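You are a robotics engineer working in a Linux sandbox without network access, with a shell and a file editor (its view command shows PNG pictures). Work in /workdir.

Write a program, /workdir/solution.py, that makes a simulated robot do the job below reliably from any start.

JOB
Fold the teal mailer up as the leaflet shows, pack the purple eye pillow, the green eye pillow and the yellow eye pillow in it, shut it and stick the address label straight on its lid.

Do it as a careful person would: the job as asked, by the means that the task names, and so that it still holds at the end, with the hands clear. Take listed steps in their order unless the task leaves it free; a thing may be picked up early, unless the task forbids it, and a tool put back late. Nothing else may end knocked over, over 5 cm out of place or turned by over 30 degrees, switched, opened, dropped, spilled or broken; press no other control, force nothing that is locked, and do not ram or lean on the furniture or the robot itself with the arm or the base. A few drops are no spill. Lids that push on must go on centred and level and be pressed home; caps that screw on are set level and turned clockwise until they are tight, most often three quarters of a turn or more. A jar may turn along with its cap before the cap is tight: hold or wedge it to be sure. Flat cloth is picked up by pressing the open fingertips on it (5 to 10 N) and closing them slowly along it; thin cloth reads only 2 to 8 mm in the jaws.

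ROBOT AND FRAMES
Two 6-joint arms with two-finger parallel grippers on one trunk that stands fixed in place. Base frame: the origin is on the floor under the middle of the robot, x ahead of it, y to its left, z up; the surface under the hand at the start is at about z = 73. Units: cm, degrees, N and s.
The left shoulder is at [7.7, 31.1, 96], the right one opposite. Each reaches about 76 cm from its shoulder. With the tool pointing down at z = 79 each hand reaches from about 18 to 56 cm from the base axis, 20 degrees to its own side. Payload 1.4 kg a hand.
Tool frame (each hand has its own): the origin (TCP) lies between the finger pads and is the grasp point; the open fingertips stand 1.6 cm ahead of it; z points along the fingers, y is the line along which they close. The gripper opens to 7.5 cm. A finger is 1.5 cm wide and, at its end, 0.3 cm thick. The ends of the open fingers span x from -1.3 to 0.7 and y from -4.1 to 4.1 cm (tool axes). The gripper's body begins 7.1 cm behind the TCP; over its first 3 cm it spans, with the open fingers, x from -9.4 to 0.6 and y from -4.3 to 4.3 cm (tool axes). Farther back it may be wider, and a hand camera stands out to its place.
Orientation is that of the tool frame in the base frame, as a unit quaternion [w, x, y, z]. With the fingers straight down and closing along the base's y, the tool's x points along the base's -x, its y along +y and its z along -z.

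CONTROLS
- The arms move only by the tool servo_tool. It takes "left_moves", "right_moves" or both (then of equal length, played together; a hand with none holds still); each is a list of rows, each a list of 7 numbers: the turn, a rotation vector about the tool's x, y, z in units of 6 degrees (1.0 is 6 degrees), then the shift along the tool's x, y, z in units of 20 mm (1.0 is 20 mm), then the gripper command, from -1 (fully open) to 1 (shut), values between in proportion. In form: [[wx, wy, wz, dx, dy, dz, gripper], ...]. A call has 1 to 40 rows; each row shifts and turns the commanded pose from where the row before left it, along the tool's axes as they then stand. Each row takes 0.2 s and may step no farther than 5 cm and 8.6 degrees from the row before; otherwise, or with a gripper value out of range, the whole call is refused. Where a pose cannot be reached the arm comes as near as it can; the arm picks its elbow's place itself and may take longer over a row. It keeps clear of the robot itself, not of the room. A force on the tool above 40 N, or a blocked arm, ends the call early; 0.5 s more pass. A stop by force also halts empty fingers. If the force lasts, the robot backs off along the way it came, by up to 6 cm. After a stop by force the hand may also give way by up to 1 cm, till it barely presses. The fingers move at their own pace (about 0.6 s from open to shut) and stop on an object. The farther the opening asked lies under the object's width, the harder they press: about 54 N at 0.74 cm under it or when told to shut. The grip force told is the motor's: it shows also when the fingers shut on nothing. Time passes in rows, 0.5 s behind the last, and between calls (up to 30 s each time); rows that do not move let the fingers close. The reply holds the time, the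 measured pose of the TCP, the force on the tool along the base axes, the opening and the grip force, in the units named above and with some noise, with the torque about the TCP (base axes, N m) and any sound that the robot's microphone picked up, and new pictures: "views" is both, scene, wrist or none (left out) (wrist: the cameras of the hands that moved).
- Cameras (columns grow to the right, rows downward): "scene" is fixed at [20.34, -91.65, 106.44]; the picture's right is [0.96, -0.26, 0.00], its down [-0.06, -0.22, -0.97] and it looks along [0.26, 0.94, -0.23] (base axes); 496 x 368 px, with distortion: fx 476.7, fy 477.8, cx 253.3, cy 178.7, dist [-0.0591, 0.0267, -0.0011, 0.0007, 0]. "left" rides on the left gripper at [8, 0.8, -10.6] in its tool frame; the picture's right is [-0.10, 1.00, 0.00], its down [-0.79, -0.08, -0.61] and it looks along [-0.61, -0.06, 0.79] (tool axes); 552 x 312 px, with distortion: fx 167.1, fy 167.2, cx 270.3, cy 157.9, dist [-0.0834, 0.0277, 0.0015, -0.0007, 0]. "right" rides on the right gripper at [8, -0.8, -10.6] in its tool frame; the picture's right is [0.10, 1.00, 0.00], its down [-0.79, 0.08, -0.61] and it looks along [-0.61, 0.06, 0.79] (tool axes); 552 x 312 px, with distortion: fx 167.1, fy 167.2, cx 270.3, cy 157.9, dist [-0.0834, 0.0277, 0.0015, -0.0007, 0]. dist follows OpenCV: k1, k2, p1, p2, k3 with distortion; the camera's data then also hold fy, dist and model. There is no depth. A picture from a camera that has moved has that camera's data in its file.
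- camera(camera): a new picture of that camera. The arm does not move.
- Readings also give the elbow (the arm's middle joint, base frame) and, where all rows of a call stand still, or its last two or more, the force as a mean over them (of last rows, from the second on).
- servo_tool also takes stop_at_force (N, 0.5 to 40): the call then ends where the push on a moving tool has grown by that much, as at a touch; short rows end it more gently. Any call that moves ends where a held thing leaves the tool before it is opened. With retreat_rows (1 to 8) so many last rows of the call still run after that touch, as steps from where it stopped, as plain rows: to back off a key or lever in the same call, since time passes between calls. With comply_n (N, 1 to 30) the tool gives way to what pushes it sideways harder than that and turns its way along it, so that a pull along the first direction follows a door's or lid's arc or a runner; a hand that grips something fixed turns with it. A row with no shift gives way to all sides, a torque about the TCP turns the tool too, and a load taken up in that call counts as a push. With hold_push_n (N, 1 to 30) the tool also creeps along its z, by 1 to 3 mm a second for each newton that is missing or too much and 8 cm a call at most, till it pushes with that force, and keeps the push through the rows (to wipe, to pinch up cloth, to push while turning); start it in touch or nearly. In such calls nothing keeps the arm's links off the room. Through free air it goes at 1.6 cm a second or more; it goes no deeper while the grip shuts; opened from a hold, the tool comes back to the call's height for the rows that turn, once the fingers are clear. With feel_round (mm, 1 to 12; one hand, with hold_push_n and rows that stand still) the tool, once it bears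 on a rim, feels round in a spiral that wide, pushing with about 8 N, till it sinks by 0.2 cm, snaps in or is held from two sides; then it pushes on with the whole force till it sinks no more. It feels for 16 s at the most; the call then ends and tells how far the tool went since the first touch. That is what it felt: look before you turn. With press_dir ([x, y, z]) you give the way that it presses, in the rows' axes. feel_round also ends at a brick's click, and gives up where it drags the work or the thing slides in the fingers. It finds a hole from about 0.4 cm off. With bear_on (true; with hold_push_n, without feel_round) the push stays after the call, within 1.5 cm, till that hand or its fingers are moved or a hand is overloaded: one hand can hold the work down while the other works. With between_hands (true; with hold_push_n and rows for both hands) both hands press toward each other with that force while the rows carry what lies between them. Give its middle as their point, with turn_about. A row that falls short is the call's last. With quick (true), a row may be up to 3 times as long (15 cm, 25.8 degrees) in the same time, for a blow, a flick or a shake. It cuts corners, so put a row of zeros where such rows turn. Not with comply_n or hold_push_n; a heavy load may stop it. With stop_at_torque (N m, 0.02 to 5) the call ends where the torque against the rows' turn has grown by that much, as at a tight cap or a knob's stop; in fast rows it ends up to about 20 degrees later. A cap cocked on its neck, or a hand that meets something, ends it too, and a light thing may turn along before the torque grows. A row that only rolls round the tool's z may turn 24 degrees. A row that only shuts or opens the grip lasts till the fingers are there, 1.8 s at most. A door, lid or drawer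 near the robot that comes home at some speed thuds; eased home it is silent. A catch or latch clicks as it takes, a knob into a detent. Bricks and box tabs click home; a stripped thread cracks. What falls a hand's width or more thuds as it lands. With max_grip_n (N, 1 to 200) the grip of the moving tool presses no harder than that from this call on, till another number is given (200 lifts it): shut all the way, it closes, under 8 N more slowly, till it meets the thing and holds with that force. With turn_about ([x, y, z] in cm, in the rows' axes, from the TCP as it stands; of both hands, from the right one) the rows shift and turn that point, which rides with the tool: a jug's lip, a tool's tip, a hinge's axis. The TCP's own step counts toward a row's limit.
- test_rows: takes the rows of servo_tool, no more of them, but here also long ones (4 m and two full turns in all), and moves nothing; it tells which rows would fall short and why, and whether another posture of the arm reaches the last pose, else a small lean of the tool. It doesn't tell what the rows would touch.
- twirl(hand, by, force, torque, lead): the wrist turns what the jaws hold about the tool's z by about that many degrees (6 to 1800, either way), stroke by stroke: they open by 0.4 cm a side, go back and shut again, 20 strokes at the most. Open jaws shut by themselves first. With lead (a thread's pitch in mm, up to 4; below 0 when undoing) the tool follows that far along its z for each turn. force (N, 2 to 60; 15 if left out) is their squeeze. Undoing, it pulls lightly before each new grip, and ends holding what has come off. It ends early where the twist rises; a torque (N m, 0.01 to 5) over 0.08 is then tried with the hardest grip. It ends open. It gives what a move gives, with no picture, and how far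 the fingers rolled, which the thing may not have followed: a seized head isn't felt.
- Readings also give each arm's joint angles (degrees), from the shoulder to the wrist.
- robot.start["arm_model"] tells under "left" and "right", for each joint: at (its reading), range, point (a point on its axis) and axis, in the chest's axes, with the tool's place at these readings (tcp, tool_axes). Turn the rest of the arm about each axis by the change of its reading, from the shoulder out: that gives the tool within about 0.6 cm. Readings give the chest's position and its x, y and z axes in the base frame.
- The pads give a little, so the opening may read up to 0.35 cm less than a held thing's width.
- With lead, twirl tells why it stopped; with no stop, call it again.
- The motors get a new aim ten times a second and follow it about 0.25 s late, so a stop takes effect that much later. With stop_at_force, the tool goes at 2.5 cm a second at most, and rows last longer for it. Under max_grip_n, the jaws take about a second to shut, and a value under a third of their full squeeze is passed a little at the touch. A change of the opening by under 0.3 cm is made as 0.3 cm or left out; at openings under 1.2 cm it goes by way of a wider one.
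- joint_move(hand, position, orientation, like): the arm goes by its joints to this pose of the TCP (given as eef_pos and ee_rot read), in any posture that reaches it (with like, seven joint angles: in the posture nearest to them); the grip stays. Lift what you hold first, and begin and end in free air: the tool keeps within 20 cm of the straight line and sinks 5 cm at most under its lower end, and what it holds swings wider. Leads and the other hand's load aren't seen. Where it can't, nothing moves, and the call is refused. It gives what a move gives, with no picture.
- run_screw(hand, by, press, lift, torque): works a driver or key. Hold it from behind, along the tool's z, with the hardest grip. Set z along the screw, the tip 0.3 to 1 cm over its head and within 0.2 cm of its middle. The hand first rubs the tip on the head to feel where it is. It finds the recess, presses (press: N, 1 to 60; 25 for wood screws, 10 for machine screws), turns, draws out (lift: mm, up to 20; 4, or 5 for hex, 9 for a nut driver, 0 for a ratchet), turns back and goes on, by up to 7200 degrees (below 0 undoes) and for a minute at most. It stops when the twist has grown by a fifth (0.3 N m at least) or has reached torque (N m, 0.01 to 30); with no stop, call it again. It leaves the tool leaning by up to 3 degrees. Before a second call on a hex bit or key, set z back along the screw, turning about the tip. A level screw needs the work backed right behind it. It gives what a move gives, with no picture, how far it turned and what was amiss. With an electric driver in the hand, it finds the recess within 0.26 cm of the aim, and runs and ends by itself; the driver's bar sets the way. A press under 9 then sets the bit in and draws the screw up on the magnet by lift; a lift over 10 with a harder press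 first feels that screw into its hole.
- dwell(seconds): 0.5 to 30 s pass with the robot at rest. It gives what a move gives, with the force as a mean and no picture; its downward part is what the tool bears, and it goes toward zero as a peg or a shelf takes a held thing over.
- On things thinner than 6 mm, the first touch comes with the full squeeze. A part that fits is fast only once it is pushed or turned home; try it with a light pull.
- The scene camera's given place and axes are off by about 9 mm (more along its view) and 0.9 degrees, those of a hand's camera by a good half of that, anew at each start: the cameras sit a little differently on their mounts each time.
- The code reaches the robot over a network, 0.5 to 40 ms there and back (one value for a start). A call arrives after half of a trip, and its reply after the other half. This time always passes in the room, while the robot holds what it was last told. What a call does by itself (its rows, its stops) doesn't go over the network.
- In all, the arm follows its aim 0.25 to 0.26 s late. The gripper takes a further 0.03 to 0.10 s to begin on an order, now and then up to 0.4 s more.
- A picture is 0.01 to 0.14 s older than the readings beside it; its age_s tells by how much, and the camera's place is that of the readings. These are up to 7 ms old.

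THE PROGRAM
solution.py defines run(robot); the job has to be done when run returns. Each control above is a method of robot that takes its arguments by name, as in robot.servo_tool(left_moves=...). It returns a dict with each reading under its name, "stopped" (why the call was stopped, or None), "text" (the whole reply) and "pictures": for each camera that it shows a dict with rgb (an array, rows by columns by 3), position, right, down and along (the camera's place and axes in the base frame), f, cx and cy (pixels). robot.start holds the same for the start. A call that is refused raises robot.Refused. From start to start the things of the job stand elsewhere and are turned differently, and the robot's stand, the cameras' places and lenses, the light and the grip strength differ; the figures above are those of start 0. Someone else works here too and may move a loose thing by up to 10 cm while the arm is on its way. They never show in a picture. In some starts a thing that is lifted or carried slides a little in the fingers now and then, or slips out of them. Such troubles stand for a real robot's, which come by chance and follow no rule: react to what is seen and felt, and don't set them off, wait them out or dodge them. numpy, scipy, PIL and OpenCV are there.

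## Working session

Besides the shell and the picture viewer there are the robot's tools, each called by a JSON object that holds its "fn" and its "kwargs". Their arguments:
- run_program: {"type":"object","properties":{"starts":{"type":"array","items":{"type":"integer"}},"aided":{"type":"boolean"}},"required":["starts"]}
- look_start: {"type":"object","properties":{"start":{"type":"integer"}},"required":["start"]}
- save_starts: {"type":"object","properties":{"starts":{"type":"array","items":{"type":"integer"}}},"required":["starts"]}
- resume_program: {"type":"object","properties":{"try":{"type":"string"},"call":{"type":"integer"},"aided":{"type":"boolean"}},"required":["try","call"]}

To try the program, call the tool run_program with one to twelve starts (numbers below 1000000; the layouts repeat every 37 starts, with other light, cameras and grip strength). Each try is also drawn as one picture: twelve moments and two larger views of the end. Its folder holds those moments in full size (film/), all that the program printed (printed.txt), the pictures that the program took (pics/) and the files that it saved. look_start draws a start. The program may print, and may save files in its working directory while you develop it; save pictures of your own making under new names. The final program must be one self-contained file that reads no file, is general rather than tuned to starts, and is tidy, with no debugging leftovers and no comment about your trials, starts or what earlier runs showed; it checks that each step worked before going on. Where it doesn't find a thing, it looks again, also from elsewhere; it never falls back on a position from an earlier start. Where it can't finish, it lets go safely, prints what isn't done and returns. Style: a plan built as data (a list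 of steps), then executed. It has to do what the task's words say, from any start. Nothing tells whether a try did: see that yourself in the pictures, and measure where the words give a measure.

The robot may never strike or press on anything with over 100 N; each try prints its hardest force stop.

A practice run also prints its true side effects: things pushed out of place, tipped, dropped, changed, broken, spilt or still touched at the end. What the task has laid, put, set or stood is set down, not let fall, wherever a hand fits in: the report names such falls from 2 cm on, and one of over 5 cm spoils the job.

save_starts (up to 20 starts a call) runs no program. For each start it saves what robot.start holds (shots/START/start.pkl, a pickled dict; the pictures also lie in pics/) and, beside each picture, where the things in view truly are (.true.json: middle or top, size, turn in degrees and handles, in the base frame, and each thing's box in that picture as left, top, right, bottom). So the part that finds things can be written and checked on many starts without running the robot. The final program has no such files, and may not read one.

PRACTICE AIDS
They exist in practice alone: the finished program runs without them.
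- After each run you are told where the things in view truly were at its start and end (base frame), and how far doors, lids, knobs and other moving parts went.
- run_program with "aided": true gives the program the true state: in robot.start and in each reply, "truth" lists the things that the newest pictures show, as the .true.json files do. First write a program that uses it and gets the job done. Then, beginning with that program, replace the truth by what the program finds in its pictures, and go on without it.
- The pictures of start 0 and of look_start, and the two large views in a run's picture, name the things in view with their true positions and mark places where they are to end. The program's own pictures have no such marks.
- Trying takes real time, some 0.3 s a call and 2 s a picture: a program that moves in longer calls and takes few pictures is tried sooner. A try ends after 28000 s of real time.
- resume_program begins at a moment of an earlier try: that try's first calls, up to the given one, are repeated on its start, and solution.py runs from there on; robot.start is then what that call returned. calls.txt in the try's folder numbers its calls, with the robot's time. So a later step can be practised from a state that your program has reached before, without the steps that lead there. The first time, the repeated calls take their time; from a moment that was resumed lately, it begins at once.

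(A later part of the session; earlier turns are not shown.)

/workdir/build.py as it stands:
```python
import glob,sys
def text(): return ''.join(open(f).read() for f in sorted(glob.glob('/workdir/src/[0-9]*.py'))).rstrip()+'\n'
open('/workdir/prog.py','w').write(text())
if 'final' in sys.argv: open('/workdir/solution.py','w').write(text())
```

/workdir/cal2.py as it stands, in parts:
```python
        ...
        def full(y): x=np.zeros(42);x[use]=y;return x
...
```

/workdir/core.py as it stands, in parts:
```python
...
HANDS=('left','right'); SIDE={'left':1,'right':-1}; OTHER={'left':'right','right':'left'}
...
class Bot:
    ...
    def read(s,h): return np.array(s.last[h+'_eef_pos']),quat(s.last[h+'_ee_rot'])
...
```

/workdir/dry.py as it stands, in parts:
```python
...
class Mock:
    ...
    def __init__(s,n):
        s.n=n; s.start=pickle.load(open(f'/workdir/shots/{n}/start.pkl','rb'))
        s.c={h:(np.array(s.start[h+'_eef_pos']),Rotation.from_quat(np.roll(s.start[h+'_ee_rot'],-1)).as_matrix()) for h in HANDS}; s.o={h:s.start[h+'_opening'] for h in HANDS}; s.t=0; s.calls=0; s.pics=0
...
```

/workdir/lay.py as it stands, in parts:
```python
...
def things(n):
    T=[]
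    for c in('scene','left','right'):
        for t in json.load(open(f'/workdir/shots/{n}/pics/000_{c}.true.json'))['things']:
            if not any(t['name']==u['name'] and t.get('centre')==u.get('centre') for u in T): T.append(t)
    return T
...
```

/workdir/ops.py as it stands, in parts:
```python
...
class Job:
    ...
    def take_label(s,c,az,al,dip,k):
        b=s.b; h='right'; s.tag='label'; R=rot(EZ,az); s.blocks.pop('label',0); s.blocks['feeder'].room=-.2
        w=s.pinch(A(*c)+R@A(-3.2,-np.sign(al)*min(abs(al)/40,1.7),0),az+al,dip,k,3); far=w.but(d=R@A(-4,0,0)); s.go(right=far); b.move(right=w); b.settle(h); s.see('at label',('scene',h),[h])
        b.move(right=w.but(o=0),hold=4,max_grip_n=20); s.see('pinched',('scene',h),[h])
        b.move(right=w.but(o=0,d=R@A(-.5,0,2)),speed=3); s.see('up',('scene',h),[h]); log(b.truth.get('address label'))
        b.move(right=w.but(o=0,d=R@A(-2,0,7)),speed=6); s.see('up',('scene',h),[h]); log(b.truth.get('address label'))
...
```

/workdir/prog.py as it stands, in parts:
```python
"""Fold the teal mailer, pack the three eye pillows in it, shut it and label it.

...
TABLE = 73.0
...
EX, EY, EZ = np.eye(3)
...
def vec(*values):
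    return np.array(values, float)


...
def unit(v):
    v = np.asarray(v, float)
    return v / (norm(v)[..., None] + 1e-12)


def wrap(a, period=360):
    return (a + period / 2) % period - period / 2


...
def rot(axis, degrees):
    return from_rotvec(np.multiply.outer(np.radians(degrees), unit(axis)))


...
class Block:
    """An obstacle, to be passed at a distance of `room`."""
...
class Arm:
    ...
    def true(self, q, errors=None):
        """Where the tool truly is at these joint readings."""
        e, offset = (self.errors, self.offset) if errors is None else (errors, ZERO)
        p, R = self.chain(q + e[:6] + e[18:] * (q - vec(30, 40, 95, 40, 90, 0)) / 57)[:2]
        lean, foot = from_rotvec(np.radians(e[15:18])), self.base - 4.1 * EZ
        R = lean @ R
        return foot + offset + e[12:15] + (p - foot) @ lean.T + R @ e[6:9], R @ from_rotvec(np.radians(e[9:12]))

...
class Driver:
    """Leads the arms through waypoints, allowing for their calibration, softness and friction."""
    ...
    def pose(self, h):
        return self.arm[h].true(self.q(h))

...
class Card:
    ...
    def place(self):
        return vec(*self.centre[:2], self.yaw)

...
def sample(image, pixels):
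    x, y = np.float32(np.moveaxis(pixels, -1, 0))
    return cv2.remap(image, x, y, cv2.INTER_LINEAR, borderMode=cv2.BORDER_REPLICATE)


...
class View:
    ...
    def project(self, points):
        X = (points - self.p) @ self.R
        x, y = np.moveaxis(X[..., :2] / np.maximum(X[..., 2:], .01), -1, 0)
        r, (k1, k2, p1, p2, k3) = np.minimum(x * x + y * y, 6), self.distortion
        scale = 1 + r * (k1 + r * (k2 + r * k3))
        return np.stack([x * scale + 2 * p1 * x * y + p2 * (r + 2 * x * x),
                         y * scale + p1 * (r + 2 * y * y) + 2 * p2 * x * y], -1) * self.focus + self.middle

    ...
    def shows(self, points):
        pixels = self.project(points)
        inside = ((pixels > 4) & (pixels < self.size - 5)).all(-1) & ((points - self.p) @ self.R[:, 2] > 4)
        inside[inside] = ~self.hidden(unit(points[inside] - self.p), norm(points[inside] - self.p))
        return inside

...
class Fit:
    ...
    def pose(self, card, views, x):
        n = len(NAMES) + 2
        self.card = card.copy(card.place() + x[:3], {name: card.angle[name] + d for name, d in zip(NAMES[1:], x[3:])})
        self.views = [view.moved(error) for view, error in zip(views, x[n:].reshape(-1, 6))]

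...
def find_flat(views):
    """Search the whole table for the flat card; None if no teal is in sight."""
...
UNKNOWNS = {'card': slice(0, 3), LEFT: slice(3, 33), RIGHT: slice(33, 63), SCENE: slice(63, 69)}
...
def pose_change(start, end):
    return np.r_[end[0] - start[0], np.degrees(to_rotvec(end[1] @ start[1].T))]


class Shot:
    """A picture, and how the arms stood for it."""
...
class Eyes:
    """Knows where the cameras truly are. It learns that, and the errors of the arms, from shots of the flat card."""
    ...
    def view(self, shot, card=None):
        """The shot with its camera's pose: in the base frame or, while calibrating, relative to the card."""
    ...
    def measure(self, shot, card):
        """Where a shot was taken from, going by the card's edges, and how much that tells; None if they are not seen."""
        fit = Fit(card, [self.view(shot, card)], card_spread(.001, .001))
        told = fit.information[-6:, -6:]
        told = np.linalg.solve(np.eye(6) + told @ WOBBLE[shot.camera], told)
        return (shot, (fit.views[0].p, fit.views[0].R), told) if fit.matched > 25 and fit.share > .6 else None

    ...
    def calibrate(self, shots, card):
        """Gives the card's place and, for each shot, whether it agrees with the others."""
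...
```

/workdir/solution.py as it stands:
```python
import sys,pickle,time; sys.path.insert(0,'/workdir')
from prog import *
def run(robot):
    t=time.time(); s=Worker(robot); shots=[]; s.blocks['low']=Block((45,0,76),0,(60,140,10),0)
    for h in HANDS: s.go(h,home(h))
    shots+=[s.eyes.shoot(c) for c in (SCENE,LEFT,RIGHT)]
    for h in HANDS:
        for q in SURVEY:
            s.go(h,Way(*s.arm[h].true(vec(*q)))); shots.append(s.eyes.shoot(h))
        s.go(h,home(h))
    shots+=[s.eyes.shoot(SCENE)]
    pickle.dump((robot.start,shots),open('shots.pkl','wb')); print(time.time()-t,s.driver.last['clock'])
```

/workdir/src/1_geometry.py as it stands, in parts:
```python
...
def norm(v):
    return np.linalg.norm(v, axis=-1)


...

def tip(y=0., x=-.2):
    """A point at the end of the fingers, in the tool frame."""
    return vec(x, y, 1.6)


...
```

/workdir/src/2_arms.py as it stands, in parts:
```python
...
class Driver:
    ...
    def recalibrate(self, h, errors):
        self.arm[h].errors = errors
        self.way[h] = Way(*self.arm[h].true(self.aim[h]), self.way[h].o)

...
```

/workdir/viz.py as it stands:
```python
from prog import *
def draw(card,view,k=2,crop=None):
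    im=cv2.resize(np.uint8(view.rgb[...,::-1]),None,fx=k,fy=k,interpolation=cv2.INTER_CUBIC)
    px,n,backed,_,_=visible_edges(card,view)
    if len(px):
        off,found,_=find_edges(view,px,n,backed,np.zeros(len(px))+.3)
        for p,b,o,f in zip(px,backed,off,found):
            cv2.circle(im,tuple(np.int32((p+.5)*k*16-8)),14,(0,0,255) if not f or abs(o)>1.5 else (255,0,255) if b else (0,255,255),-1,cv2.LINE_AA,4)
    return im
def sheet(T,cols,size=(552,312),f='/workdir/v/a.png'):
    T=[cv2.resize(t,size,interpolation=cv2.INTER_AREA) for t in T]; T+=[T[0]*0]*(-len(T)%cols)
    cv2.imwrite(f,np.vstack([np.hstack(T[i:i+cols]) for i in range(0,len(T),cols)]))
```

```bash
cd /workdir; cat > t4.py <<'E'
import pickle,time,sys
from prog import *
import viz
from lay import things
np.set_printoptions(precision=2,suppress=True,linewidth=200)
class R: pass
def load(n):
    r=R(); r.start,shots=pickle.load(open(f'runs/079_start{n}/shots.pkl','rb')); d=Driver(r); return d,Eyes(d),shots
if __name__=='__main__':
  T=[]
  for n in (1,5,8,20,23,26):
    d,e,shots=load(n); t=time.time(); card=find_flat([e.view(s) for s in shots[:3]]); m=[x for x in things(n) if x['name']=='teal mailer'][0]; tr=vec(*m['centre'][:2],m['yaw']+90)
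    c,ok=e.calibrate(shots,card); print(n,card.place()-tr,c.place()-tr,''.join(str(int(k)) for k in ok),round(time.time()-t,1))
    pickle.dump((e.errors,e.covariance,c),open(f'/tmp/cal{n}.pkl','wb'))
    ms=[e.measure(s,c) for s in shots]; E=[]
    for i,m in enumerate(ms):
        if m: E.append(np.r_[i,pose_change(e.pose(m[0],e.errors),m[1])])
    E=np.array(E); print('  rms',np.sqrt((E[1:-1,1:]**2).mean(0)),'max',np.abs(E[1:-1,1:]).max(0),'scene',E[0,1:])
    for h in HANDS:
        er=e.errors[UNKNOWNS[h]]; print('  ',h,er[:6],er[12:18],er[18:24],er[24:])
        I=np.array([s.picture['rgb'] for s in shots if s.camera==h]).astype(np.float32); g=I.max(-1); g/=np.median(g,axis=(1,2),keepdims=True)
        im=np.uint8(np.clip(np.percentile(g,70,axis=0)*128,0,255)); im=cv2.cvtColor(cv2.resize(im[120:220,190:360],None,fx=3,fy=3,interpolation=cv2.INTER_CUBIC),cv2.COLOR_GRAY2BGR)
        s=[s for s in shots if s.camera==h][0]; v=e.view(s); p,Rr=d.arm[h].true(s.stand[h][0])
        for k in(-1,1):
            for x in (.6,-.9): cv2.circle(im,tuple(np.int32(((v.project(p+Rr@vec(x,k*3.97,1.55))-(190,120))+.5)*3)),2,(0,0,255),-1)
        T.append(im)
  viz.sheet(T,4,(510,300))
E
python3 t4.py
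```

```text
1 [1.35 1.35 1.72] [-0.23 -0.04 -0.23] 111111111111111111111111 5.2
  rms [0.05 0.06 0.05 0.11 0.14 0.09] max [0.13 0.12 0.11 0.27 0.24 0.17] scene [-0.02  0.   -0.02  0.01  0.   -0.02]
   left [ 0.47 -0.52  1.   -1.13  2.27 -1.69] [-0.56 -0.97 -0.68  0.54 -0.94 -0.02] [-0.05 -0.04 -0.72 -0.55 -0.11  0.  ] [-0.79  0.23  0.41  0.02 -0.28 -0.01]
   right [-0.11  0.49  0.09  1.6  -0.69 -4.3 ] [ 0.7   0.44 -0.35 -0.37 -0.51 -0.  ] [-0.38 -0.48 -0.75 -0.51  0.01  0.06] [-0.09 -0.23  0.77  0.21 -0.03 -0.03]
5 [0.06 0.27 0.85] [ 0.13  0.26 -0.57] 111111111110111111111111 5.4
  rms [0.09 0.07 0.1  0.26 0.37 0.11] max [0.36 0.12 0.39 1.07 1.55 0.32] scene [ 0.1  -0.08 -0.18 -0.04 -0.01 -0.02]
   left [-0.18 -0.1   0.92 -3.18 -2.19 -3.74] [-0.65  0.11 -0.18  0.64 -0.97  0.01] [-0.18 -0.   -0.48 -0.47 -0.05  0.03] [-0.09  0.1  -0.37 -0.01 -0.25  0.04]
   right [-1.35  0.85 -0.    1.03 -2.9   0.88] [ 0.37  0.42 -0.1  -0.65 -0.71 -0.05] [-0.12 -0.1  -0.42 -0.52 -0.07  0.1 ] [ 0.53  0.09 -0.39  0.22 -0.17 -0.  ]
8 [ 0.18 -0.44 -1.49] [0.36 0.67 0.3 ] 111111111111111111111111 5.2
  rms [0.06 0.07 0.07 0.11 0.19 0.11] max [0.11 0.15 0.13 0.21 0.49 0.29] scene [ 0.02 -0.01 -0.04 -0.02  0.   -0.  ]
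   left [ 0.28  0.27  0.32 -0.89  1.86 -2.53] [ 0.08 -0.05 -0.02  0.52 -0.4  -0.01] [-0.41  0.03 -0.47 -0.46 -0.28 -0.  ] [-0.09  0.26 -0.01 -0.35 -0.19  0.01]
   right [ 0.27  0.57  0.12 -1.76  0.01 -0.7 ] [-0.16  0.9  -0.04 -0.64 -0.96  0.01] [-0.18  0.02 -0.35 -0.52 -0.02 -0.01] [-0.43  0.29  0.84 -0.16 -0.   -0.04]
20 [ 0.86 -0.03  0.75] [-0.98  0.11  0.03] 111111111111111111111111 5.2
  rms [0.06 0.06 0.05 0.19 0.26 0.14] max [0.17 0.18 0.09 0.48 0.57 0.24] scene [-0.08 -0.14 -0.05  0.07 -0.05  0.01]
   left [0.51 0.13 0.3  2.06 2.59 1.26] [-0.23 -0.49 -0.56  0.45 -0.66 -0.02] [-0.18  0.16 -0.6  -0.48  0.03  0.03] [ 0.28 -0.32 -0.24  0.03 -0.11  0.02]
   right [ 0.84  0.58  0.68  2.1   1.85 -4.61] [ 0.19  0.68 -0.45 -0.57 -0.85  0.03] [-0.37  0.11 -0.99 -0.56  0.24  0.12] [ 0.21 -0.24 -0.46  0.04  0.05 -0.04]
23 [0.11 0.07 1.9 ] [ 0.49 -0.69  0.12] 111111111111111111111111 5.6
  rms [0.04 0.05 0.04 0.14 0.18 0.08] max [0.09 0.11 0.1  0.34 0.39 0.23] scene [ 0.01  0.03  0.02 -0.01  0.01 -0.01]
   left [ 0.32 -0.47  1.66 -3.14  1.27  1.03] [-0.09 -1.18 -0.25  0.09 -1.02 -0.01] [-0.11 -0.4  -0.57 -0.53 -0.1   0.01] [ 0.04  0.37 -0.02 -0.21 -0.13 -0.05]
   right [ 0.13 -0.15  1.33 -3.61  1.3  -1.54] [-0.26 -0.15 -0.12 -0.04 -0.54  0.01] [-0.09 -0.41 -0.55 -0.45 -0.05  0.02] [-0.34  0.03 -0.09  0.07 -0.32 -0.02]
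26 [-1.02  0.17  2.91] [ 0.4  -0.03  0.08] 111111111111111111111011 5.3
  rms [0.05 0.08 0.04 0.15 0.16 0.09] max [0.13 0.15 0.11 0.29 0.35 0.21] scene [ 0.01  0.    0.01 -0.01  0.    0.  ]
   left [-0.46  0.32  0.68 -1.18 -1.61 -0.38] [ 0.24 -0.44 -0.07  0.54 -0.98  0.02] [-0.2  -0.2  -0.64 -0.49 -0.22  0.06] [-0.32  0.15  0.95 -0.24 -0.2  -0.01]
   right [-0.46 -0.75  1.76 -4.55 -0.89  0.92] [-0.63  0.09 -0.12 -0.22 -0.32 -0.02] [-0.23 -0.16 -0.73 -0.53 -0.23 -0.01] [-0.03  0.35 -0.24 -0.27 -0.04 -0.02]
```

View /workdir/v/a.png

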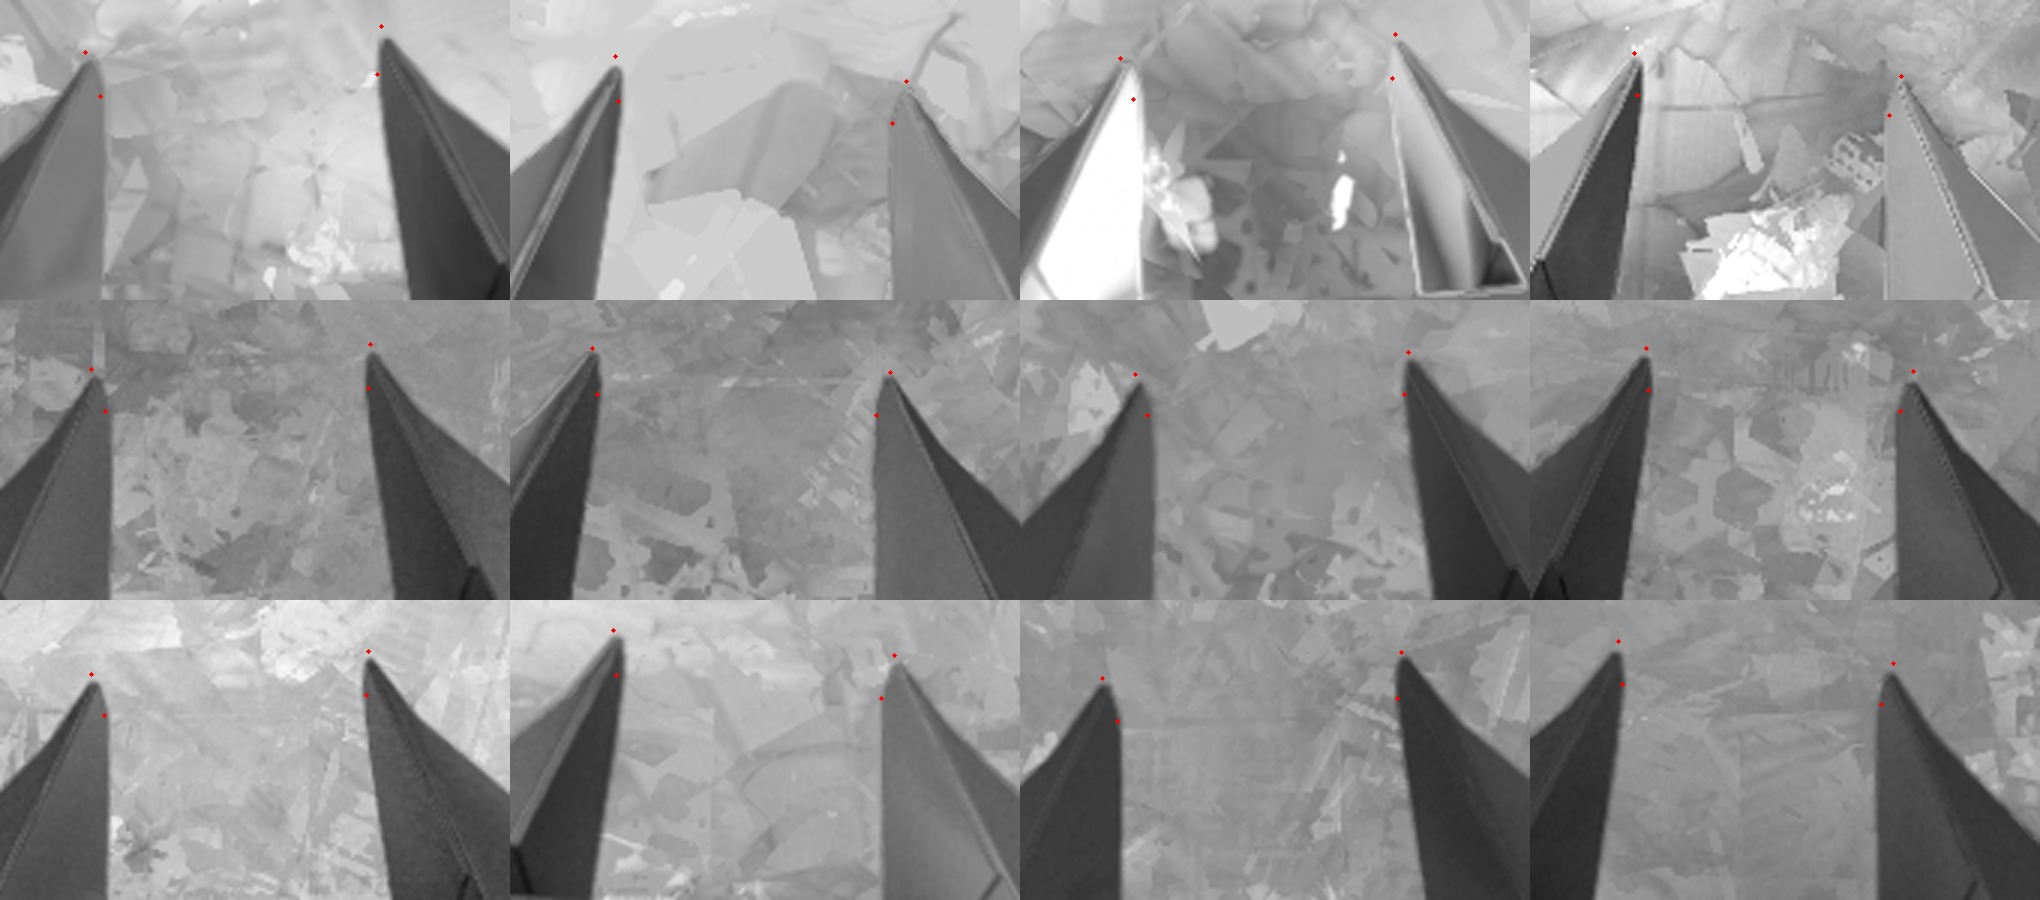

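```bash
cd /workdir; sed -i 's/def tip(y=0., x=-.2):/def tip(y=0., x=-.3):/; s/return vec(x, y, 1.6)/return vec(x, y, 1.55)/' src/1_geometry.py; python3 build.py; cat > t5.py <<'E'
from t4 import *
import warnings; warnings.simplefilter('ignore')
def cal(n):
    d,e,shots=load(n); e.errors,e.covariance,c=pickle.load(open(f'/tmp/cal{n}.pkl','rb'))
    for h in HANDS: d.recalibrate(h,e.errors[UNKNOWNS[h]][:-6])
    return d,e,shots,c
def ortho(views,xs,ys,z):
    P=np.stack(np.meshgrid(xs,ys,[z],indexing='ij'),-1).reshape(-1,3); I=[]; W=[]
    for v in views:
        ok=v.shows(P); d=P-v.p; r=norm(d); w=ok*v.focus[0]**2*(-d[:,2]/r)/r**2
        I.append(sample(v.rgb,v.project(P).reshape(len(xs),len(ys),2))); W.append(w.reshape(len(xs),len(ys)))
    return np.array(I),np.array(W)
if __name__=='__main__':
  T=[]
  for n in (1,5,8,20,23,26):
    d,e,shots,c=cal(n); t=time.time(); V=[e.view(s) for s in shots]; row=[]
    for ys,z in((np.arange(68,2,-.33),74.5),(np.arange(-12,-66,-.33),80.5)):
        I,W=ortho(V,np.arange(78,14,-.33),ys,z); W=W*(W>.25*W.max(0)); im=(I*W[...,None]).sum(0)/(W.sum(0)[...,None]+1e-6); row.append(np.uint8(im[...,::-1]))
    print(time.time()-t); T.append(np.hstack(row))
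  viz.sheet(T,2,(910,485))
E
python3 t5.py
```

```text
1.7290899753570557
1.6643528938293457
1.376840353012085
1.4625122547149658
1.503981590270996
1.5427665710449219
```

View /workdir/v/a.png

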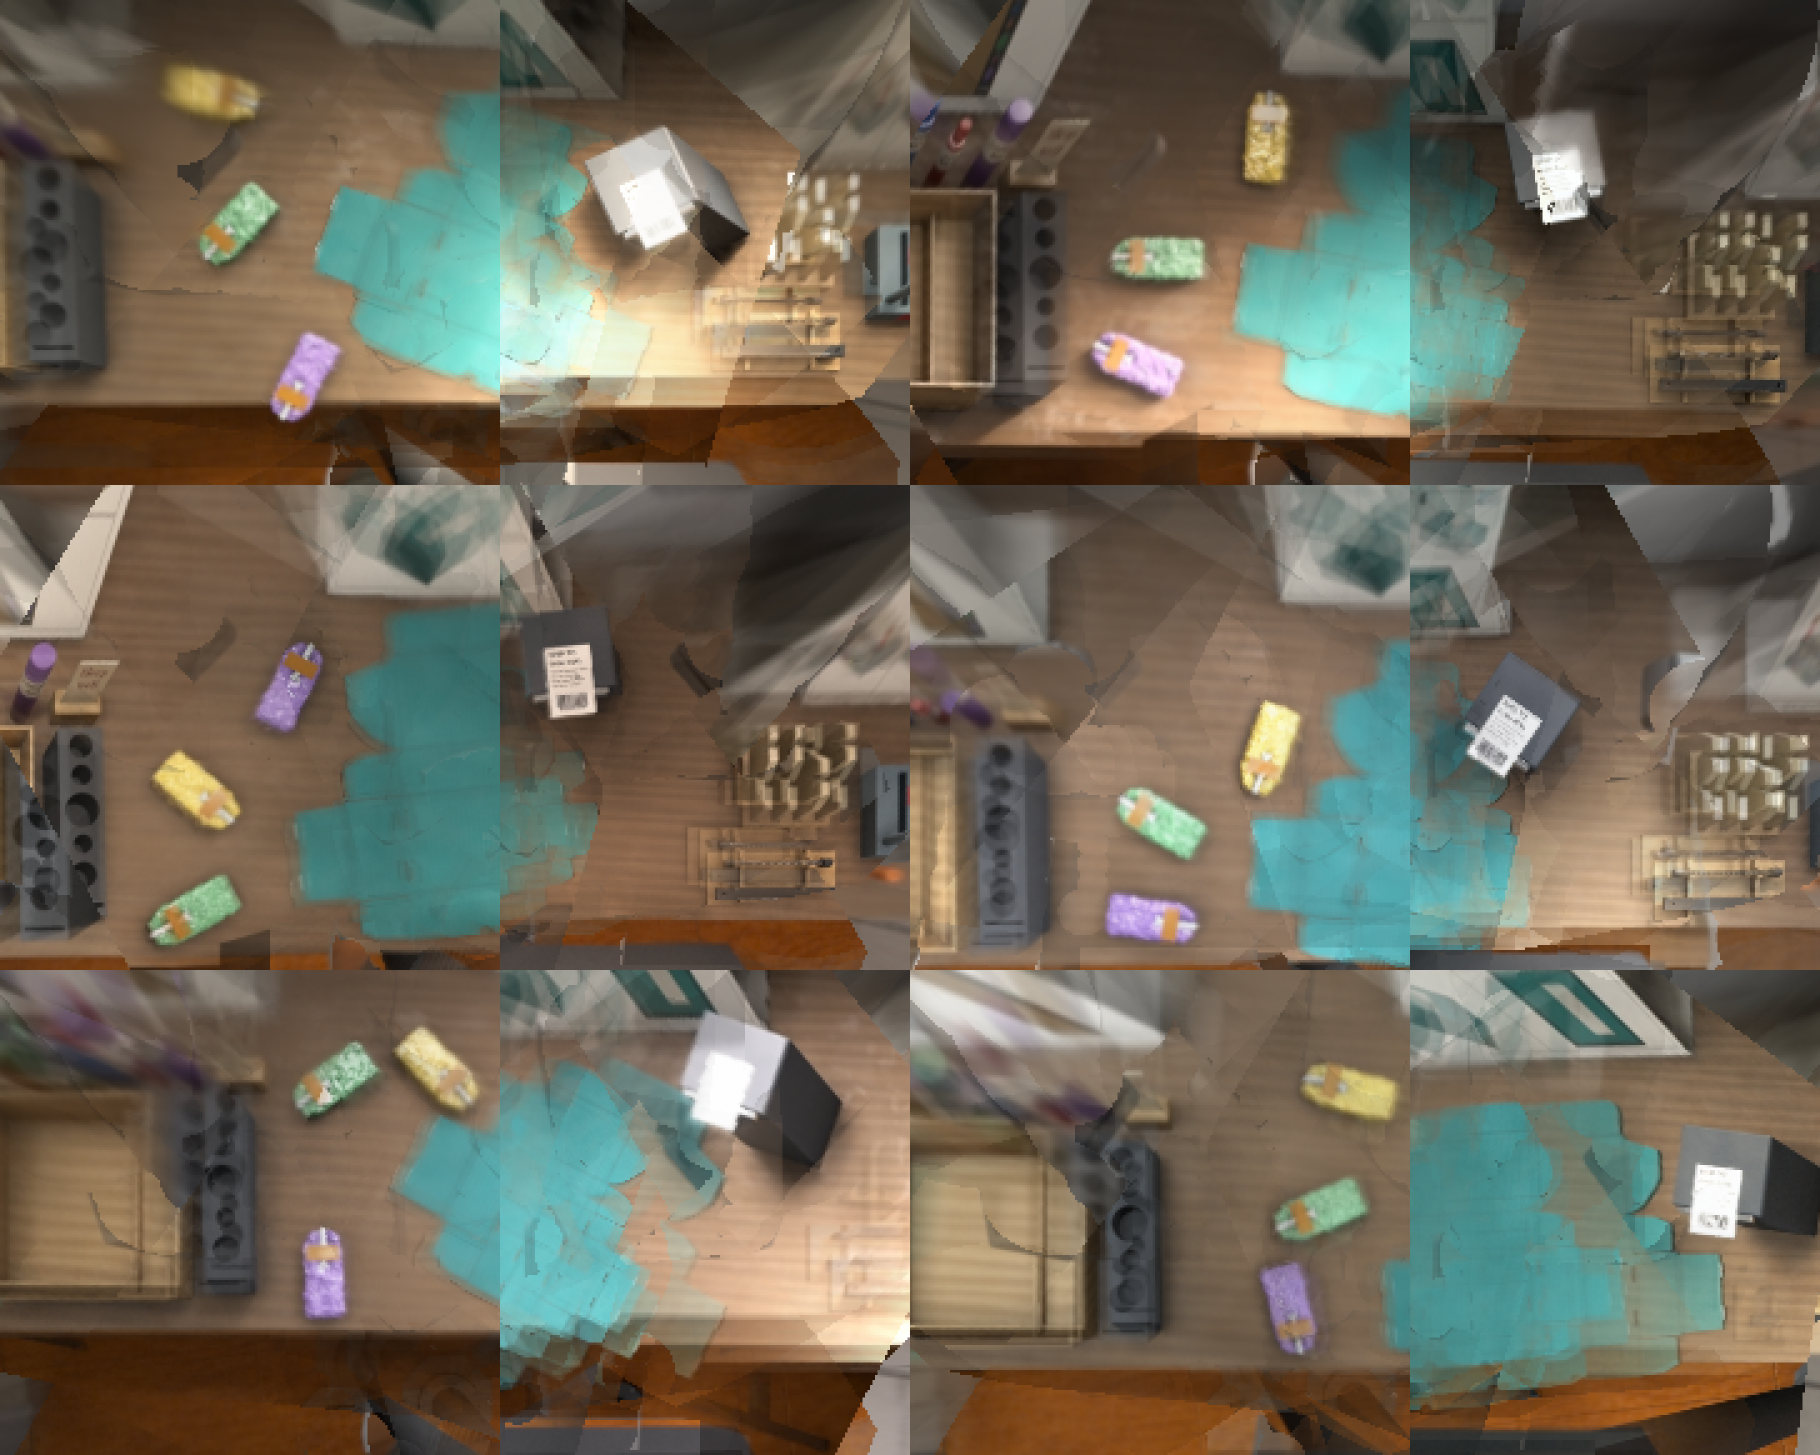

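```bash
cd /workdir; cat > t6.py <<'E'
from t5 import *
import json
im=np.full((800,800,3),40,np.uint8); px=lambda a,b:(int(500+a*300),int(450-b*300))
def put(rgb,col=None):
    L=np.log(rgb+10); a,b=L[:,0]-L[:,1],L[:,1]-L[:,2]; k=len(a)//2
    m=np.median(rgb,0); cv2.circle(im,px(np.median(a),np.median(b)),4,col or tuple(int(x) for x in (m/m.max()*255)[::-1]),-1)
for n in range(40):
    r=R(); r.start=pickle.load(open(f'shots/{n}/start.pkl','rb')); d=Driver(r); e=Eyes(d)
    for c in (SCENE,LEFT,RIGHT):
        rgb=np.float32(r.start['pictures'][c]['rgb']); v=e.view(Shot(d,c,r.start['pictures'][c]))
        for t in json.load(open(f'shots/{n}/pics/000_{c}.true.json'))['things']:
            if t['name'] in('eye pillow','teal mailer') and 'box' in t:
                l,u,rr,b=t['box']; x,y=(l+rr)//2,(u+b)//2; w,h=max((rr-l)//8,1),max((b-u)//8,1)
                if x>w and y>h and x+w<rgb.shape[1] and y+h<rgb.shape[0]: put(rgb[y-h:y+h+1,x-w:x+w+1].reshape(-1,3))
        P=np.array([(x,y,73.) for x in range(32,60,3) for y in range(-40,40,3)]); P=P[v.shows(P)]
        if len(P)>30:
            s=sample(v.rgb,v.project(P)[None])[0]; s=s[s[:,0]>s[:,1]]
            if len(s)>10: put(s,(255,255,255))
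for a in np.arange(-1.5,1.1,.5): cv2.line(im,px(a,-1.1),px(a,1.5),(90,90,90)); cv2.line(im,px(-1.6,a),px(1,a),(90,90,90)); cv2.putText(im,'%.1f'%a,px(a,-1.1),0,.5,(255,255,255)); cv2.putText(im,'%.1f'%a,px(-1.6,a),0,.5,(255,255,255))
cv2.imwrite('v/a.png',im)
E
python3 t6.py
```

```text
(no output)
```

View /workdir/v/a.png

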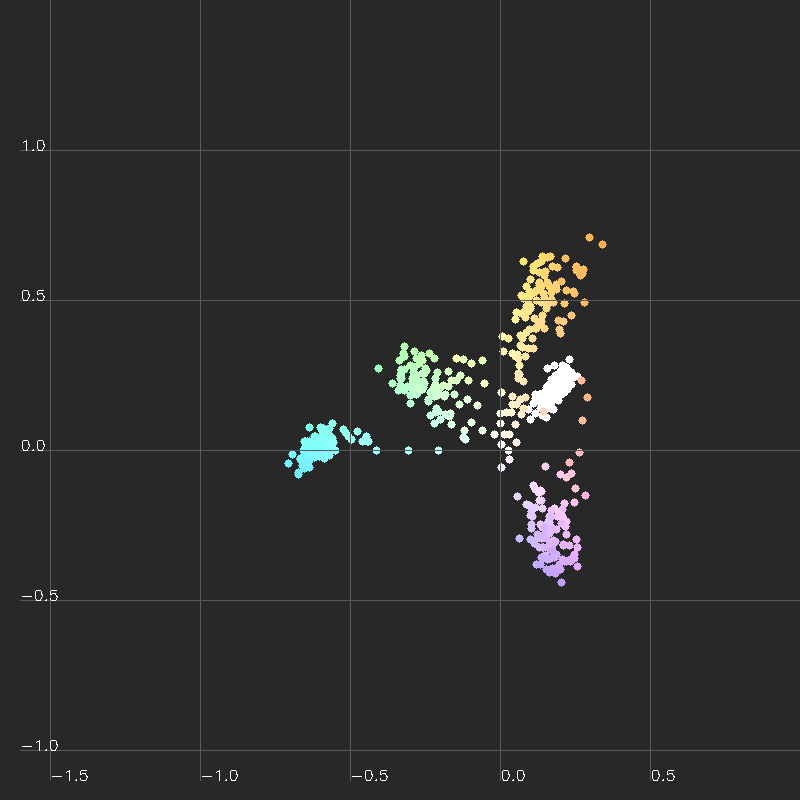

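```bash
cd /workdir; cat > src/6_things.py <<'E'
# ---------------------------------------------------------------- seeing the other things

COLOURS = {'purple': lambda a, b: np.minimum(-b, a + .1) / .15,
           'green': lambda a, b: np.minimum(-a, b + .2 * a) / .12,
           'yellow': lambda a, b: np.minimum(b - 1.2 * a - .05, 2 * a + .16) / .15}
PILLOW, LABEL, FEEDER, FOAM = (11.8, 5.4, 1.8), (9, 6, .3), (12, 12, 7.5), (23.4, 5.6, 4.6)


class Mosaic:
    """Some views blended on a level square, with rows along x and columns along y."""

    def __init__(self, views, centre, half, step):
        self.centre, self.step, self.ticks = vec(*centre), step, np.arange(-int(half / step), int(half / step) + 1) * step
        self.points = self.centre + np.stack(np.meshgrid(self.ticks, self.ticks, 0, indexing='ij'), -1)[:, :, 0]
        layers, weights = [], []
        for view in views:
            sight = self.points - view.p
            layers.append(sample(view.rgb, view.project(self.points)))
            weights.append(view.shows(self.points) * view.focus[0] ** 2 * -sight[..., 2] / norm(sight) ** 3)
        weights = np.array(weights)
        weights *= weights > .25 * weights.max(0)
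        self.seen = weights.sum(0) > 0
        self.light = np.log((weights[..., None] * layers).sum(0) / (weights.sum(0)[..., None] + 1e-9) + 10)

    def chroma(self):
        return self.light[..., 0] - self.light[..., 1], self.light[..., 1] - self.light[..., 2]

    def mean(self, feature, yaw, size, offset=(0, 0)):
        """Round each point, the mean of what is seen of a feature in a rectangle that is turned by yaw."""
        reach = int((norm(vec(*size)) / 2 + norm(vec(*offset))) / self.step) + 1
        grid = np.moveaxis(np.mgrid[-reach:reach + 1, -reach:reach + 1], 0, -1) * self.step @ rot(EZ, yaw)[:2, :2]
        kernel = np.clip((vec(*size) / 2 - np.abs(grid - offset)) / self.step + .5, 0, 1).prod(-1)
        total, seen = (cv2.filter2D(np.float32(layer), -1, np.float32(kernel / kernel.sum()), borderType=0)
                       for layer in (feature * self.seen, self.seen))
        return total / np.maximum(seen, .2), seen

    def best(self, score, yaws):
        scores = np.array([score(yaw) for yaw in yaws])
        i, row, column = np.unravel_index(scores.argmax(), scores.shape)
        return self.points[row, column], yaws[i], scores.max()


def search(views, centre, half, scorer, yaws):
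    """The place, yaw and score of the best match in a square: first coarsely, then finely."""
    mosaic = Mosaic(views, centre, half, .4)
    place, yaw, _ = mosaic.best(scorer(mosaic), yaws)
    mosaic = Mosaic(views, place, 10, .125)
    return mosaic.best(scorer(mosaic), yaw + np.arange(-7., 8))


def find_pillow(views, colour, centre, half):
    def scorer(mosaic):
        feature = np.clip(COLOURS[colour](*mosaic.chroma()), 0, 1)

        def score(yaw):
            inside, seen = mosaic.mean(feature, yaw, (11.6, 5.5))
            return (2 * inside - 1.9 * mosaic.mean(feature, yaw, (14.2, 8.5))[0]) * np.minimum(seen + .3, 1)
        return score

    place, yaw, score = search(views, centre + .4 * EZ, half, scorer, np.arange(-90., 90, 7.5))
    return Block(place - .4 * EZ, yaw, PILLOW, 0) if score > .25 else None


def find_label(views, centre, half):
    """The label is brighter than what lies beyond each of its sides."""
    def scorer(mosaic):
        bright = mosaic.light.min(-1)
        white = np.clip((bright - np.percentile(bright[mosaic.seen], 50) - .1) / .3, 0, 1) if mosaic.seen.any() else 0

        def score(yaw):
            sides = []
            for out, size in ((vec(4.5, 0), (.5, 5)), (vec(0, 3), (8, .5))):
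                for k in (1, -1):
                    (inner, _), (outer, seen) = (mosaic.mean(bright, yaw, size, k * (out + d * unit(out)))
                                                 for d in (-.25, .4))
                    sides.append(np.tanh((inner - outer) * 3) * (seen > .3))
            return (np.mean(sides, 0) + np.min(sides, 0) / 2) * mosaic.mean(white, yaw, LABEL[:2])[0]
        return score

    place, yaw, score = search(views, centre, half, scorer, np.arange(-90., 90, 6))
    return Block(place, yaw, LABEL) if score > .2 else None


def feeder_under(label):
    return Block(vec(*label.centre[:2], TABLE + FEEDER[2] / 2) + label.R @ vec(3.8, 0, 0), label.yaw, FEEDER)


def find_foam(views):
    """The dark block that bounds the free part of the table on the left."""
    mosaic = Mosaic(views, (42, 50, TABLE), 28, .4)
    a, b = mosaic.chroma()
    bright, grey = mosaic.light.mean(-1), np.clip(1 - np.hypot(a, b) / .25, 0, 1)

    def score(yaw):
        (dark, seen), (table, _) = (mosaic.mean(bright, yaw, (FOAM[0], 1.5), (0, v)) for v in (-2, -3.6))
        return np.tanh(2 * (table - dark)) * mosaic.mean(grey, yaw, FOAM[:2])[0] * seen * (mosaic.points[..., 1] > 30)

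    place, yaw, score = mosaic.best(score, [0])
    return Block(place + FOAM[2] / 2 * EZ, yaw, FOAM) if score > .12 else None


E
python3 - <<'E'
s=open('/workdir/src/4_sight.py').read()
s=s.replace("""(points - self.p) @ self.R[:, 2] > 4)""","""(points - self.p) @ self.R[:, 2] > 4)""")
open('/workdir/src/4_sight.py','w').write(s)
E
python3 build.py; cat > t7.py <<'E'
from t5 import *
import prog
sr=prog.search
def search(*a): r=sr(*a); print('   score',round(float(r[2]),2),end=''); return r
prog.search=search
for n in (1,5,8,20,23,26):
    d,e,shots,c=cal(n); t=time.time(); V=[e.view(s) for s in shots]; T=things(n); m=[x for x in T if x['name']=='teal mailer'][0]; off=c.centre-vec(*m['centre'][:2],73); print(n,off)
    def rep(b,name):
        if b is None: print('  NONE'); return
        x=min([x for x in T if x['name']==name],key=lambda x:norm(b.centre-x['centre']),default=None)
        print(' ',name,b.centre,b.yaw,x and (b.centre-x['centre']-off,wrap(b.yaw-x['yaw']-90,180)),round(time.time()-t,1))
    for col in COLOURS: rep(find_pillow(V,col,vec(46,28,73.9),33),'eye pillow')
    rep(find_label(V,vec(50,-36,80.5),30),'address label'); rep(find_foam(V),'foam insert')
E
python3 t7.py
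```

```text
1 [-0.23 -0.04  0.  ]
   score 0.71  eye pillow [28.15 28.12 73.9 ] -26.5 (array([ 0.08, -0.43,  0.  ]), np.float64(1.5)) 1.5
   score 0.71  eye pillow [48.4  36.92 73.9 ] -41.5 (array([-0.17, -0.53,  0.  ]), np.float64(2.5)) 2.7
   score 0.59  eye pillow [66.53 41.88 73.9 ] 73.0 (array([0.35, 1.32, 0.  ]), np.float64(-4.0)) 4.0
   score 0.91  address label [ 50.55 -32.    80.5 ] 24.0 (array([0.18, 0.24, 0.  ]), np.float64(-1.0)) 6.3
  foam insert [41.2 58.4 75.3] 0 (array([-0.27, -0.06,  0.  ]), -1.0) 6.7
5 [0.13 0.26 0.  ]
   score 0.63  eye pillow [30.12 38.27 73.9 ] 65.5 (array([ 0.2 , -0.29,  0.  ]), np.float64(-0.5)) 1.3
   score 0.65  eye pillow [44.   35.33 73.9 ] -91.0 (array([ 0.27, -0.54,  0.  ]), np.float64(0.0)) 2.5
   score 0.5  eye pillow [16.05 27.05 73.9 ] 6.5 (array([-13.88, -11.51,   0.  ]), np.float64(-59.5)) 3.5
   score 1.24  address label [ 53.6 -31.6  80.5] 11.0 (array([-0.23,  0.14,  0.  ]), np.float64(0.0)) 5.7
  foam insert [42.8 54.4 75.3] 0 None 6.0
8 [0.36 0.67 0.  ]
   score 0.74  eye pillow [51.48 29.85 73.9 ] -26.0 (array([-0.68,  0.18,  0.  ]), np.float64(1.0)) 1.5
   score 0.68  eye pillow [21.75 42.52 73.9 ] -61.0 (array([-0.11, -0.34,  0.  ]), np.float64(1.0)) 2.6
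   score 0.76  eye pillow [37.73 42.25 73.9 ] 48.5 (array([-0.13,  0.18,  0.  ]), np.float64(0.5)) 3.9
   score 1.47  address label [ 52.27 -21.07  80.5 ] 6.0 (array([0.12, 0.36, 0.  ]), np.float64(0.0)) 5.9
  foam insert [34.4 58.4 75.3] 0 None 6.2
20 [-0.98  0.11  0.  ]
   score 0.73  eye pillow [20.8  36.52 73.9 ] 83.5 (array([0.08, 0.02, 0.  ]), np.float64(2.5)) 1.2
   score 0.66  eye pillow [33.6  35.08 73.9 ] 60.0 (array([-0.32, -0.53,  0.  ]), np.float64(1.0)) 2.3
   score 0.76  eye pillow [43.48 20.68 73.9 ] -18.5 (array([ 0.16, -0.23,  0.  ]), np.float64(0.5)) 3.7
   score 1.47  address label [ 45.05 -24.27  80.5 ] -34.0 (array([0.13, 0.32, 0.  ]), np.float64(1.0)) 5.8
  foam insert [30.8 53.2 75.3] 0 None 6.2
23 [ 0.49 -0.69  0.  ]
   score 0.74  eye pillow [37.88 25.35 73.9 ] 1.0 (array([-0.31, -0.46,  0.  ]), np.float64(0.0)) 1.4
   score 0.66  eye pillow [63.6  24.12 73.9 ] -54.5 (array([-0.09, -0.39,  0.  ]), np.float64(0.5)) 2.8
   score 0.65  eye pillow [65.05 10.65 73.9 ] 43.0 (array([-0.34,  0.14,  0.  ]), np.float64(-1.0)) 3.9
   score 0.83  address label [ 62.12 -41.2   80.5 ] -18.0 (array([-0.06,  0.29,  0.  ]), np.float64(1.0)) 5.7
  foam insert [51.6 40.4 75.3] 0 (array([4.41, 2.59, 0.  ]), -1.0) 5.9
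26 [ 0.4  -0.03  0.  ]
   score 0.71  eye pillow [33.6 18.  73.9] 14.0 (array([ 0.3 , -0.37,  0.  ]), np.float64(1.0)) 1.4
   score 0.71  eye pillow [46.4  13.88 73.9 ] -67.5 (array([ 0.1 , -0.69,  0.  ]), np.float64(0.5)) 2.8
   score 0.7  eye pillow [62.12  9.6  73.9 ] 76.0 (array([-0.37, -0.87,  0.  ]), np.float64(0.0)) 4.3
   score 1.42  address label [ 47.6  -52.12  80.5 ] -6.0 (array([-0.1 ,  0.41,  0.  ]), np.float64(2.0)) 6.5
  foam insert [42.  37.6 75.3] 0 (array([-0.1 , -0.87,  0.  ]), -1.0) 6.9
```

```bash
cd /workdir; cat > t8.py <<'E'
from t5 import *
T=[]
for n in (5,23):
    d,e,shots,c=cal(n); V=[e.view(s) for s in shots]; m=Mosaic(V,vec(46,28,74),33,.4); a,b=m.chroma()
    T+=[np.uint8(np.exp(m.light)-10+.01)[::-1,::-1,::-1],np.uint8(np.clip(np.dstack([COLOURS[k](a,b) for k in COLOURS]),0,1)*255)[::-1,::-1]]
viz.sheet([cv2.resize(np.ascontiguousarray(t),(440,440)) for t in T],4,(440,440))
E
python3 t8.py
```

```text
(no output)
```

View /workdir/v/a.png

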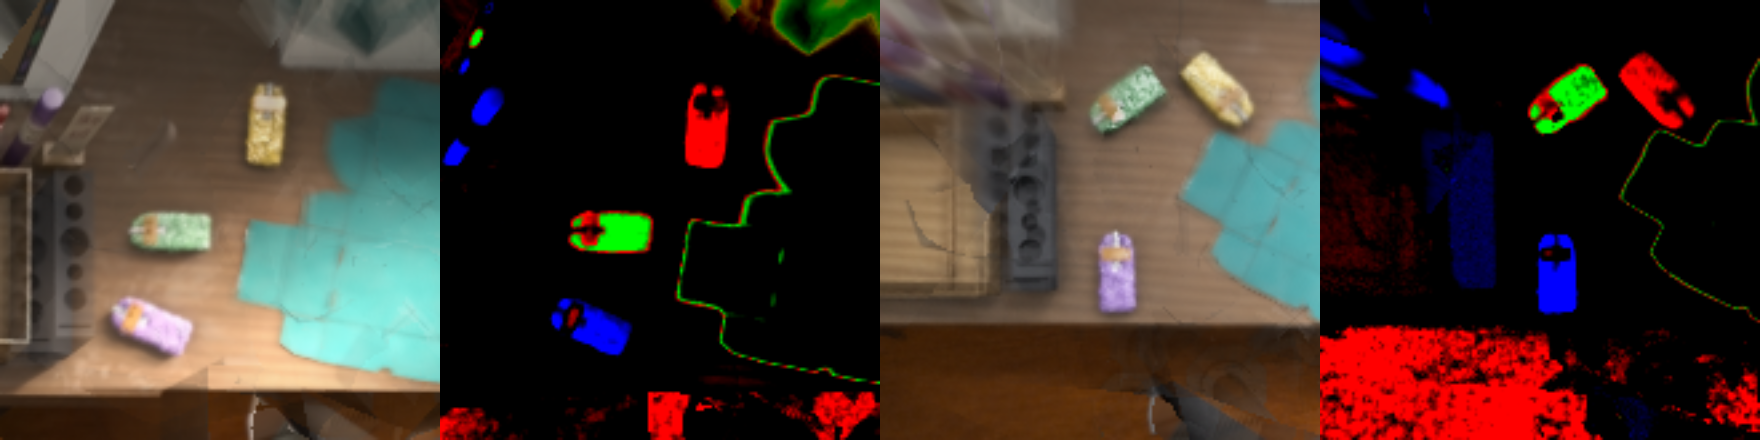

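```bash
cd /workdir; python3 - <<'E'
s=open('src/6_things.py').read()
s=s.replace("np.minimum(b - 1.2 * a - .05, 2 * a + .16) / .15}","np.minimum(b - 1.2 * a - .05, .5 - 2 * np.abs(a - .16)) / .15}")
s=s.replace("""search(views, centre + .4 * EZ, half""","search(views, centre, half").replace("Block(place - .4 * EZ, yaw, PILLOW, 0)","Block(place, yaw, PILLOW, 0)")
old=s[s.index("    a, b = mosaic.chroma()\n    bright, grey"):s.index("    place, yaw, score = mosaic.best(score, [0])")]
s=s.replace(old,'''    bright, warm = mosaic.light.mean(-1), np.clip(sum(mosaic.chroma()) / .25, 0, 1)

    def score(yaw):
        (cool, seen), (dark, _) = (mosaic.mean(f, yaw, FOAM[:2]) for f in (1 - warm, bright))
        (wood, _), (lit, _) = (mosaic.mean(f, yaw, (FOAM[0], 2), (0, -3.8)) for f in (warm, bright))
        return cool * wood * seen * np.clip(.3 + 2 * (lit - dark), 0, 1) * (mosaic.points[..., 1] > 30)

''').replace("if score > .12 else None","if score > .25 else None")
open('src/6_things.py','w').write(s)
E
python3 build.py; python3 t7.py | sed -E 's/array|np.float64//g'
```

```text
1 [-0.23 -0.04  0.  ]
   score 0.69  eye pillow [28.12 28.25 73.9 ] -26.5 (([ 0.05, -0.31,  0.  ]), (1.5)) 1.7
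   score 0.69  eye pillow [48.52 37.08 73.9 ] -41.5 (([-0.05, -0.38,  0.  ]), (2.5)) 3.3
   score 0.56  eye pillow [66.67 43.08 73.9 ] 69.5 (([0.5 , 2.52, 0.  ]), (-7.5)) 4.8
   score 0.91  address label [ 50.55 -32.    80.5 ] 24.0 (([0.18, 0.24, 0.  ]), (-1.0)) 7.2
  foam insert [41.2 58.  75.3] 0 (([-0.27, -0.46,  0.  ]), -1.0) 7.6
5 [0.13 0.26 0.  ]
   score 0.64  eye pillow [30.12 38.4  73.9 ] 64.5 (([ 0.2 , -0.16,  0.  ]), (-1.5)) 1.7
   score 0.64  eye pillow [44.12 35.33 73.9 ] -91.0 (([ 0.4 , -0.54,  0.  ]), (0.0)) 3.2
   score 0.66  eye pillow [59.88 21.07 73.9 ] -3.0 (([-0.25, -0.39,  0.  ]), (1.0)) 4.8
   score 1.24  address label [ 53.6 -31.6  80.5] 11.0 (([-0.23,  0.14,  0.  ]), (0.0)) 7.2
  NONE
8 [0.36 0.67 0.  ]
   score 0.74  eye pillow [51.73 29.75 73.9 ] -27.0 (([-0.43,  0.08,  0.  ]), (0.0)) 1.6
   score 0.65  eye pillow [21.72 42.4  73.9 ] -60.0 (([-0.13, -0.47,  0.  ]), (2.0)) 2.9
   score 0.75  eye pillow [37.88 42.27 73.9 ] 48.5 (([0.02, 0.21, 0.  ]), (0.5)) 4.2
   score 1.47  address label [ 52.27 -21.07  80.5 ] 6.0 (([0.12, 0.36, 0.  ]), (0.0)) 6.5
  foam insert [30.8 58.8 75.3] 0 None 6.8
20 [-0.98  0.11  0.  ]
   score 0.71  eye pillow [20.8  36.67 73.9 ] 82.5 (([0.08, 0.17, 0.  ]), (1.5)) 1.5
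   score 0.65  eye pillow [33.6 35.2 73.9] 60.0 (([-0.32, -0.41,  0.  ]), (1.0)) 2.7
   score 0.78  eye pillow [43.6  20.68 73.9 ] -18.5 (([ 0.28, -0.23,  0.  ]), (0.5)) 4.1
   score 1.47  address label [ 45.05 -24.27  80.5 ] -34.0 (([0.13, 0.32, 0.  ]), (1.0)) 6.3
  foam insert [30.8 52.4 75.3] 0 None 6.6
23 [ 0.49 -0.69  0.  ]
   score 0.74  eye pillow [37.88 25.48 73.9 ] 1.0 (([-0.31, -0.34,  0.  ]), (0.0)) 1.4
   score 0.65  eye pillow [63.88 24.12 73.9 ] -53.5 (([ 0.19, -0.39,  0.  ]), (1.5)) 2.6
   score 0.65  eye pillow [65.33 10.65 73.9 ] 42.0 (([-0.06,  0.14,  0.  ]), (-2.0)) 3.9
   score 0.83  address label [ 62.12 -41.2   80.5 ] -18.0 (([-0.06,  0.29,  0.  ]), (1.0)) 6.0
  foam insert [47.6 37.2 75.3] 0 (([ 0.41, -0.61,  0.  ]), -1.0) 6.4
26 [ 0.4  -0.03  0.  ]
   score 0.69  eye pillow [33.6 18.  73.9] 13.0 (([ 0.3 , -0.37,  0.  ]), (0.0)) 1.7
   score 0.71  eye pillow [46.52 13.88 73.9 ] -66.5 (([ 0.23, -0.69,  0.  ]), (1.5)) 3.3
   score 0.71  eye pillow [62.53  9.6  73.9 ] 76.0 (([ 0.03, -0.87,  0.  ]), (0.0)) 4.8
   score 1.42  address label [ 47.6  -52.12  80.5 ] -6.0 (([-0.1 ,  0.41,  0.  ]), (2.0)) 6.9
  foam insert [42.4 37.2 75.3] 0 (([ 0.3 , -1.27,  0.  ]), -1.0) 7.2
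```

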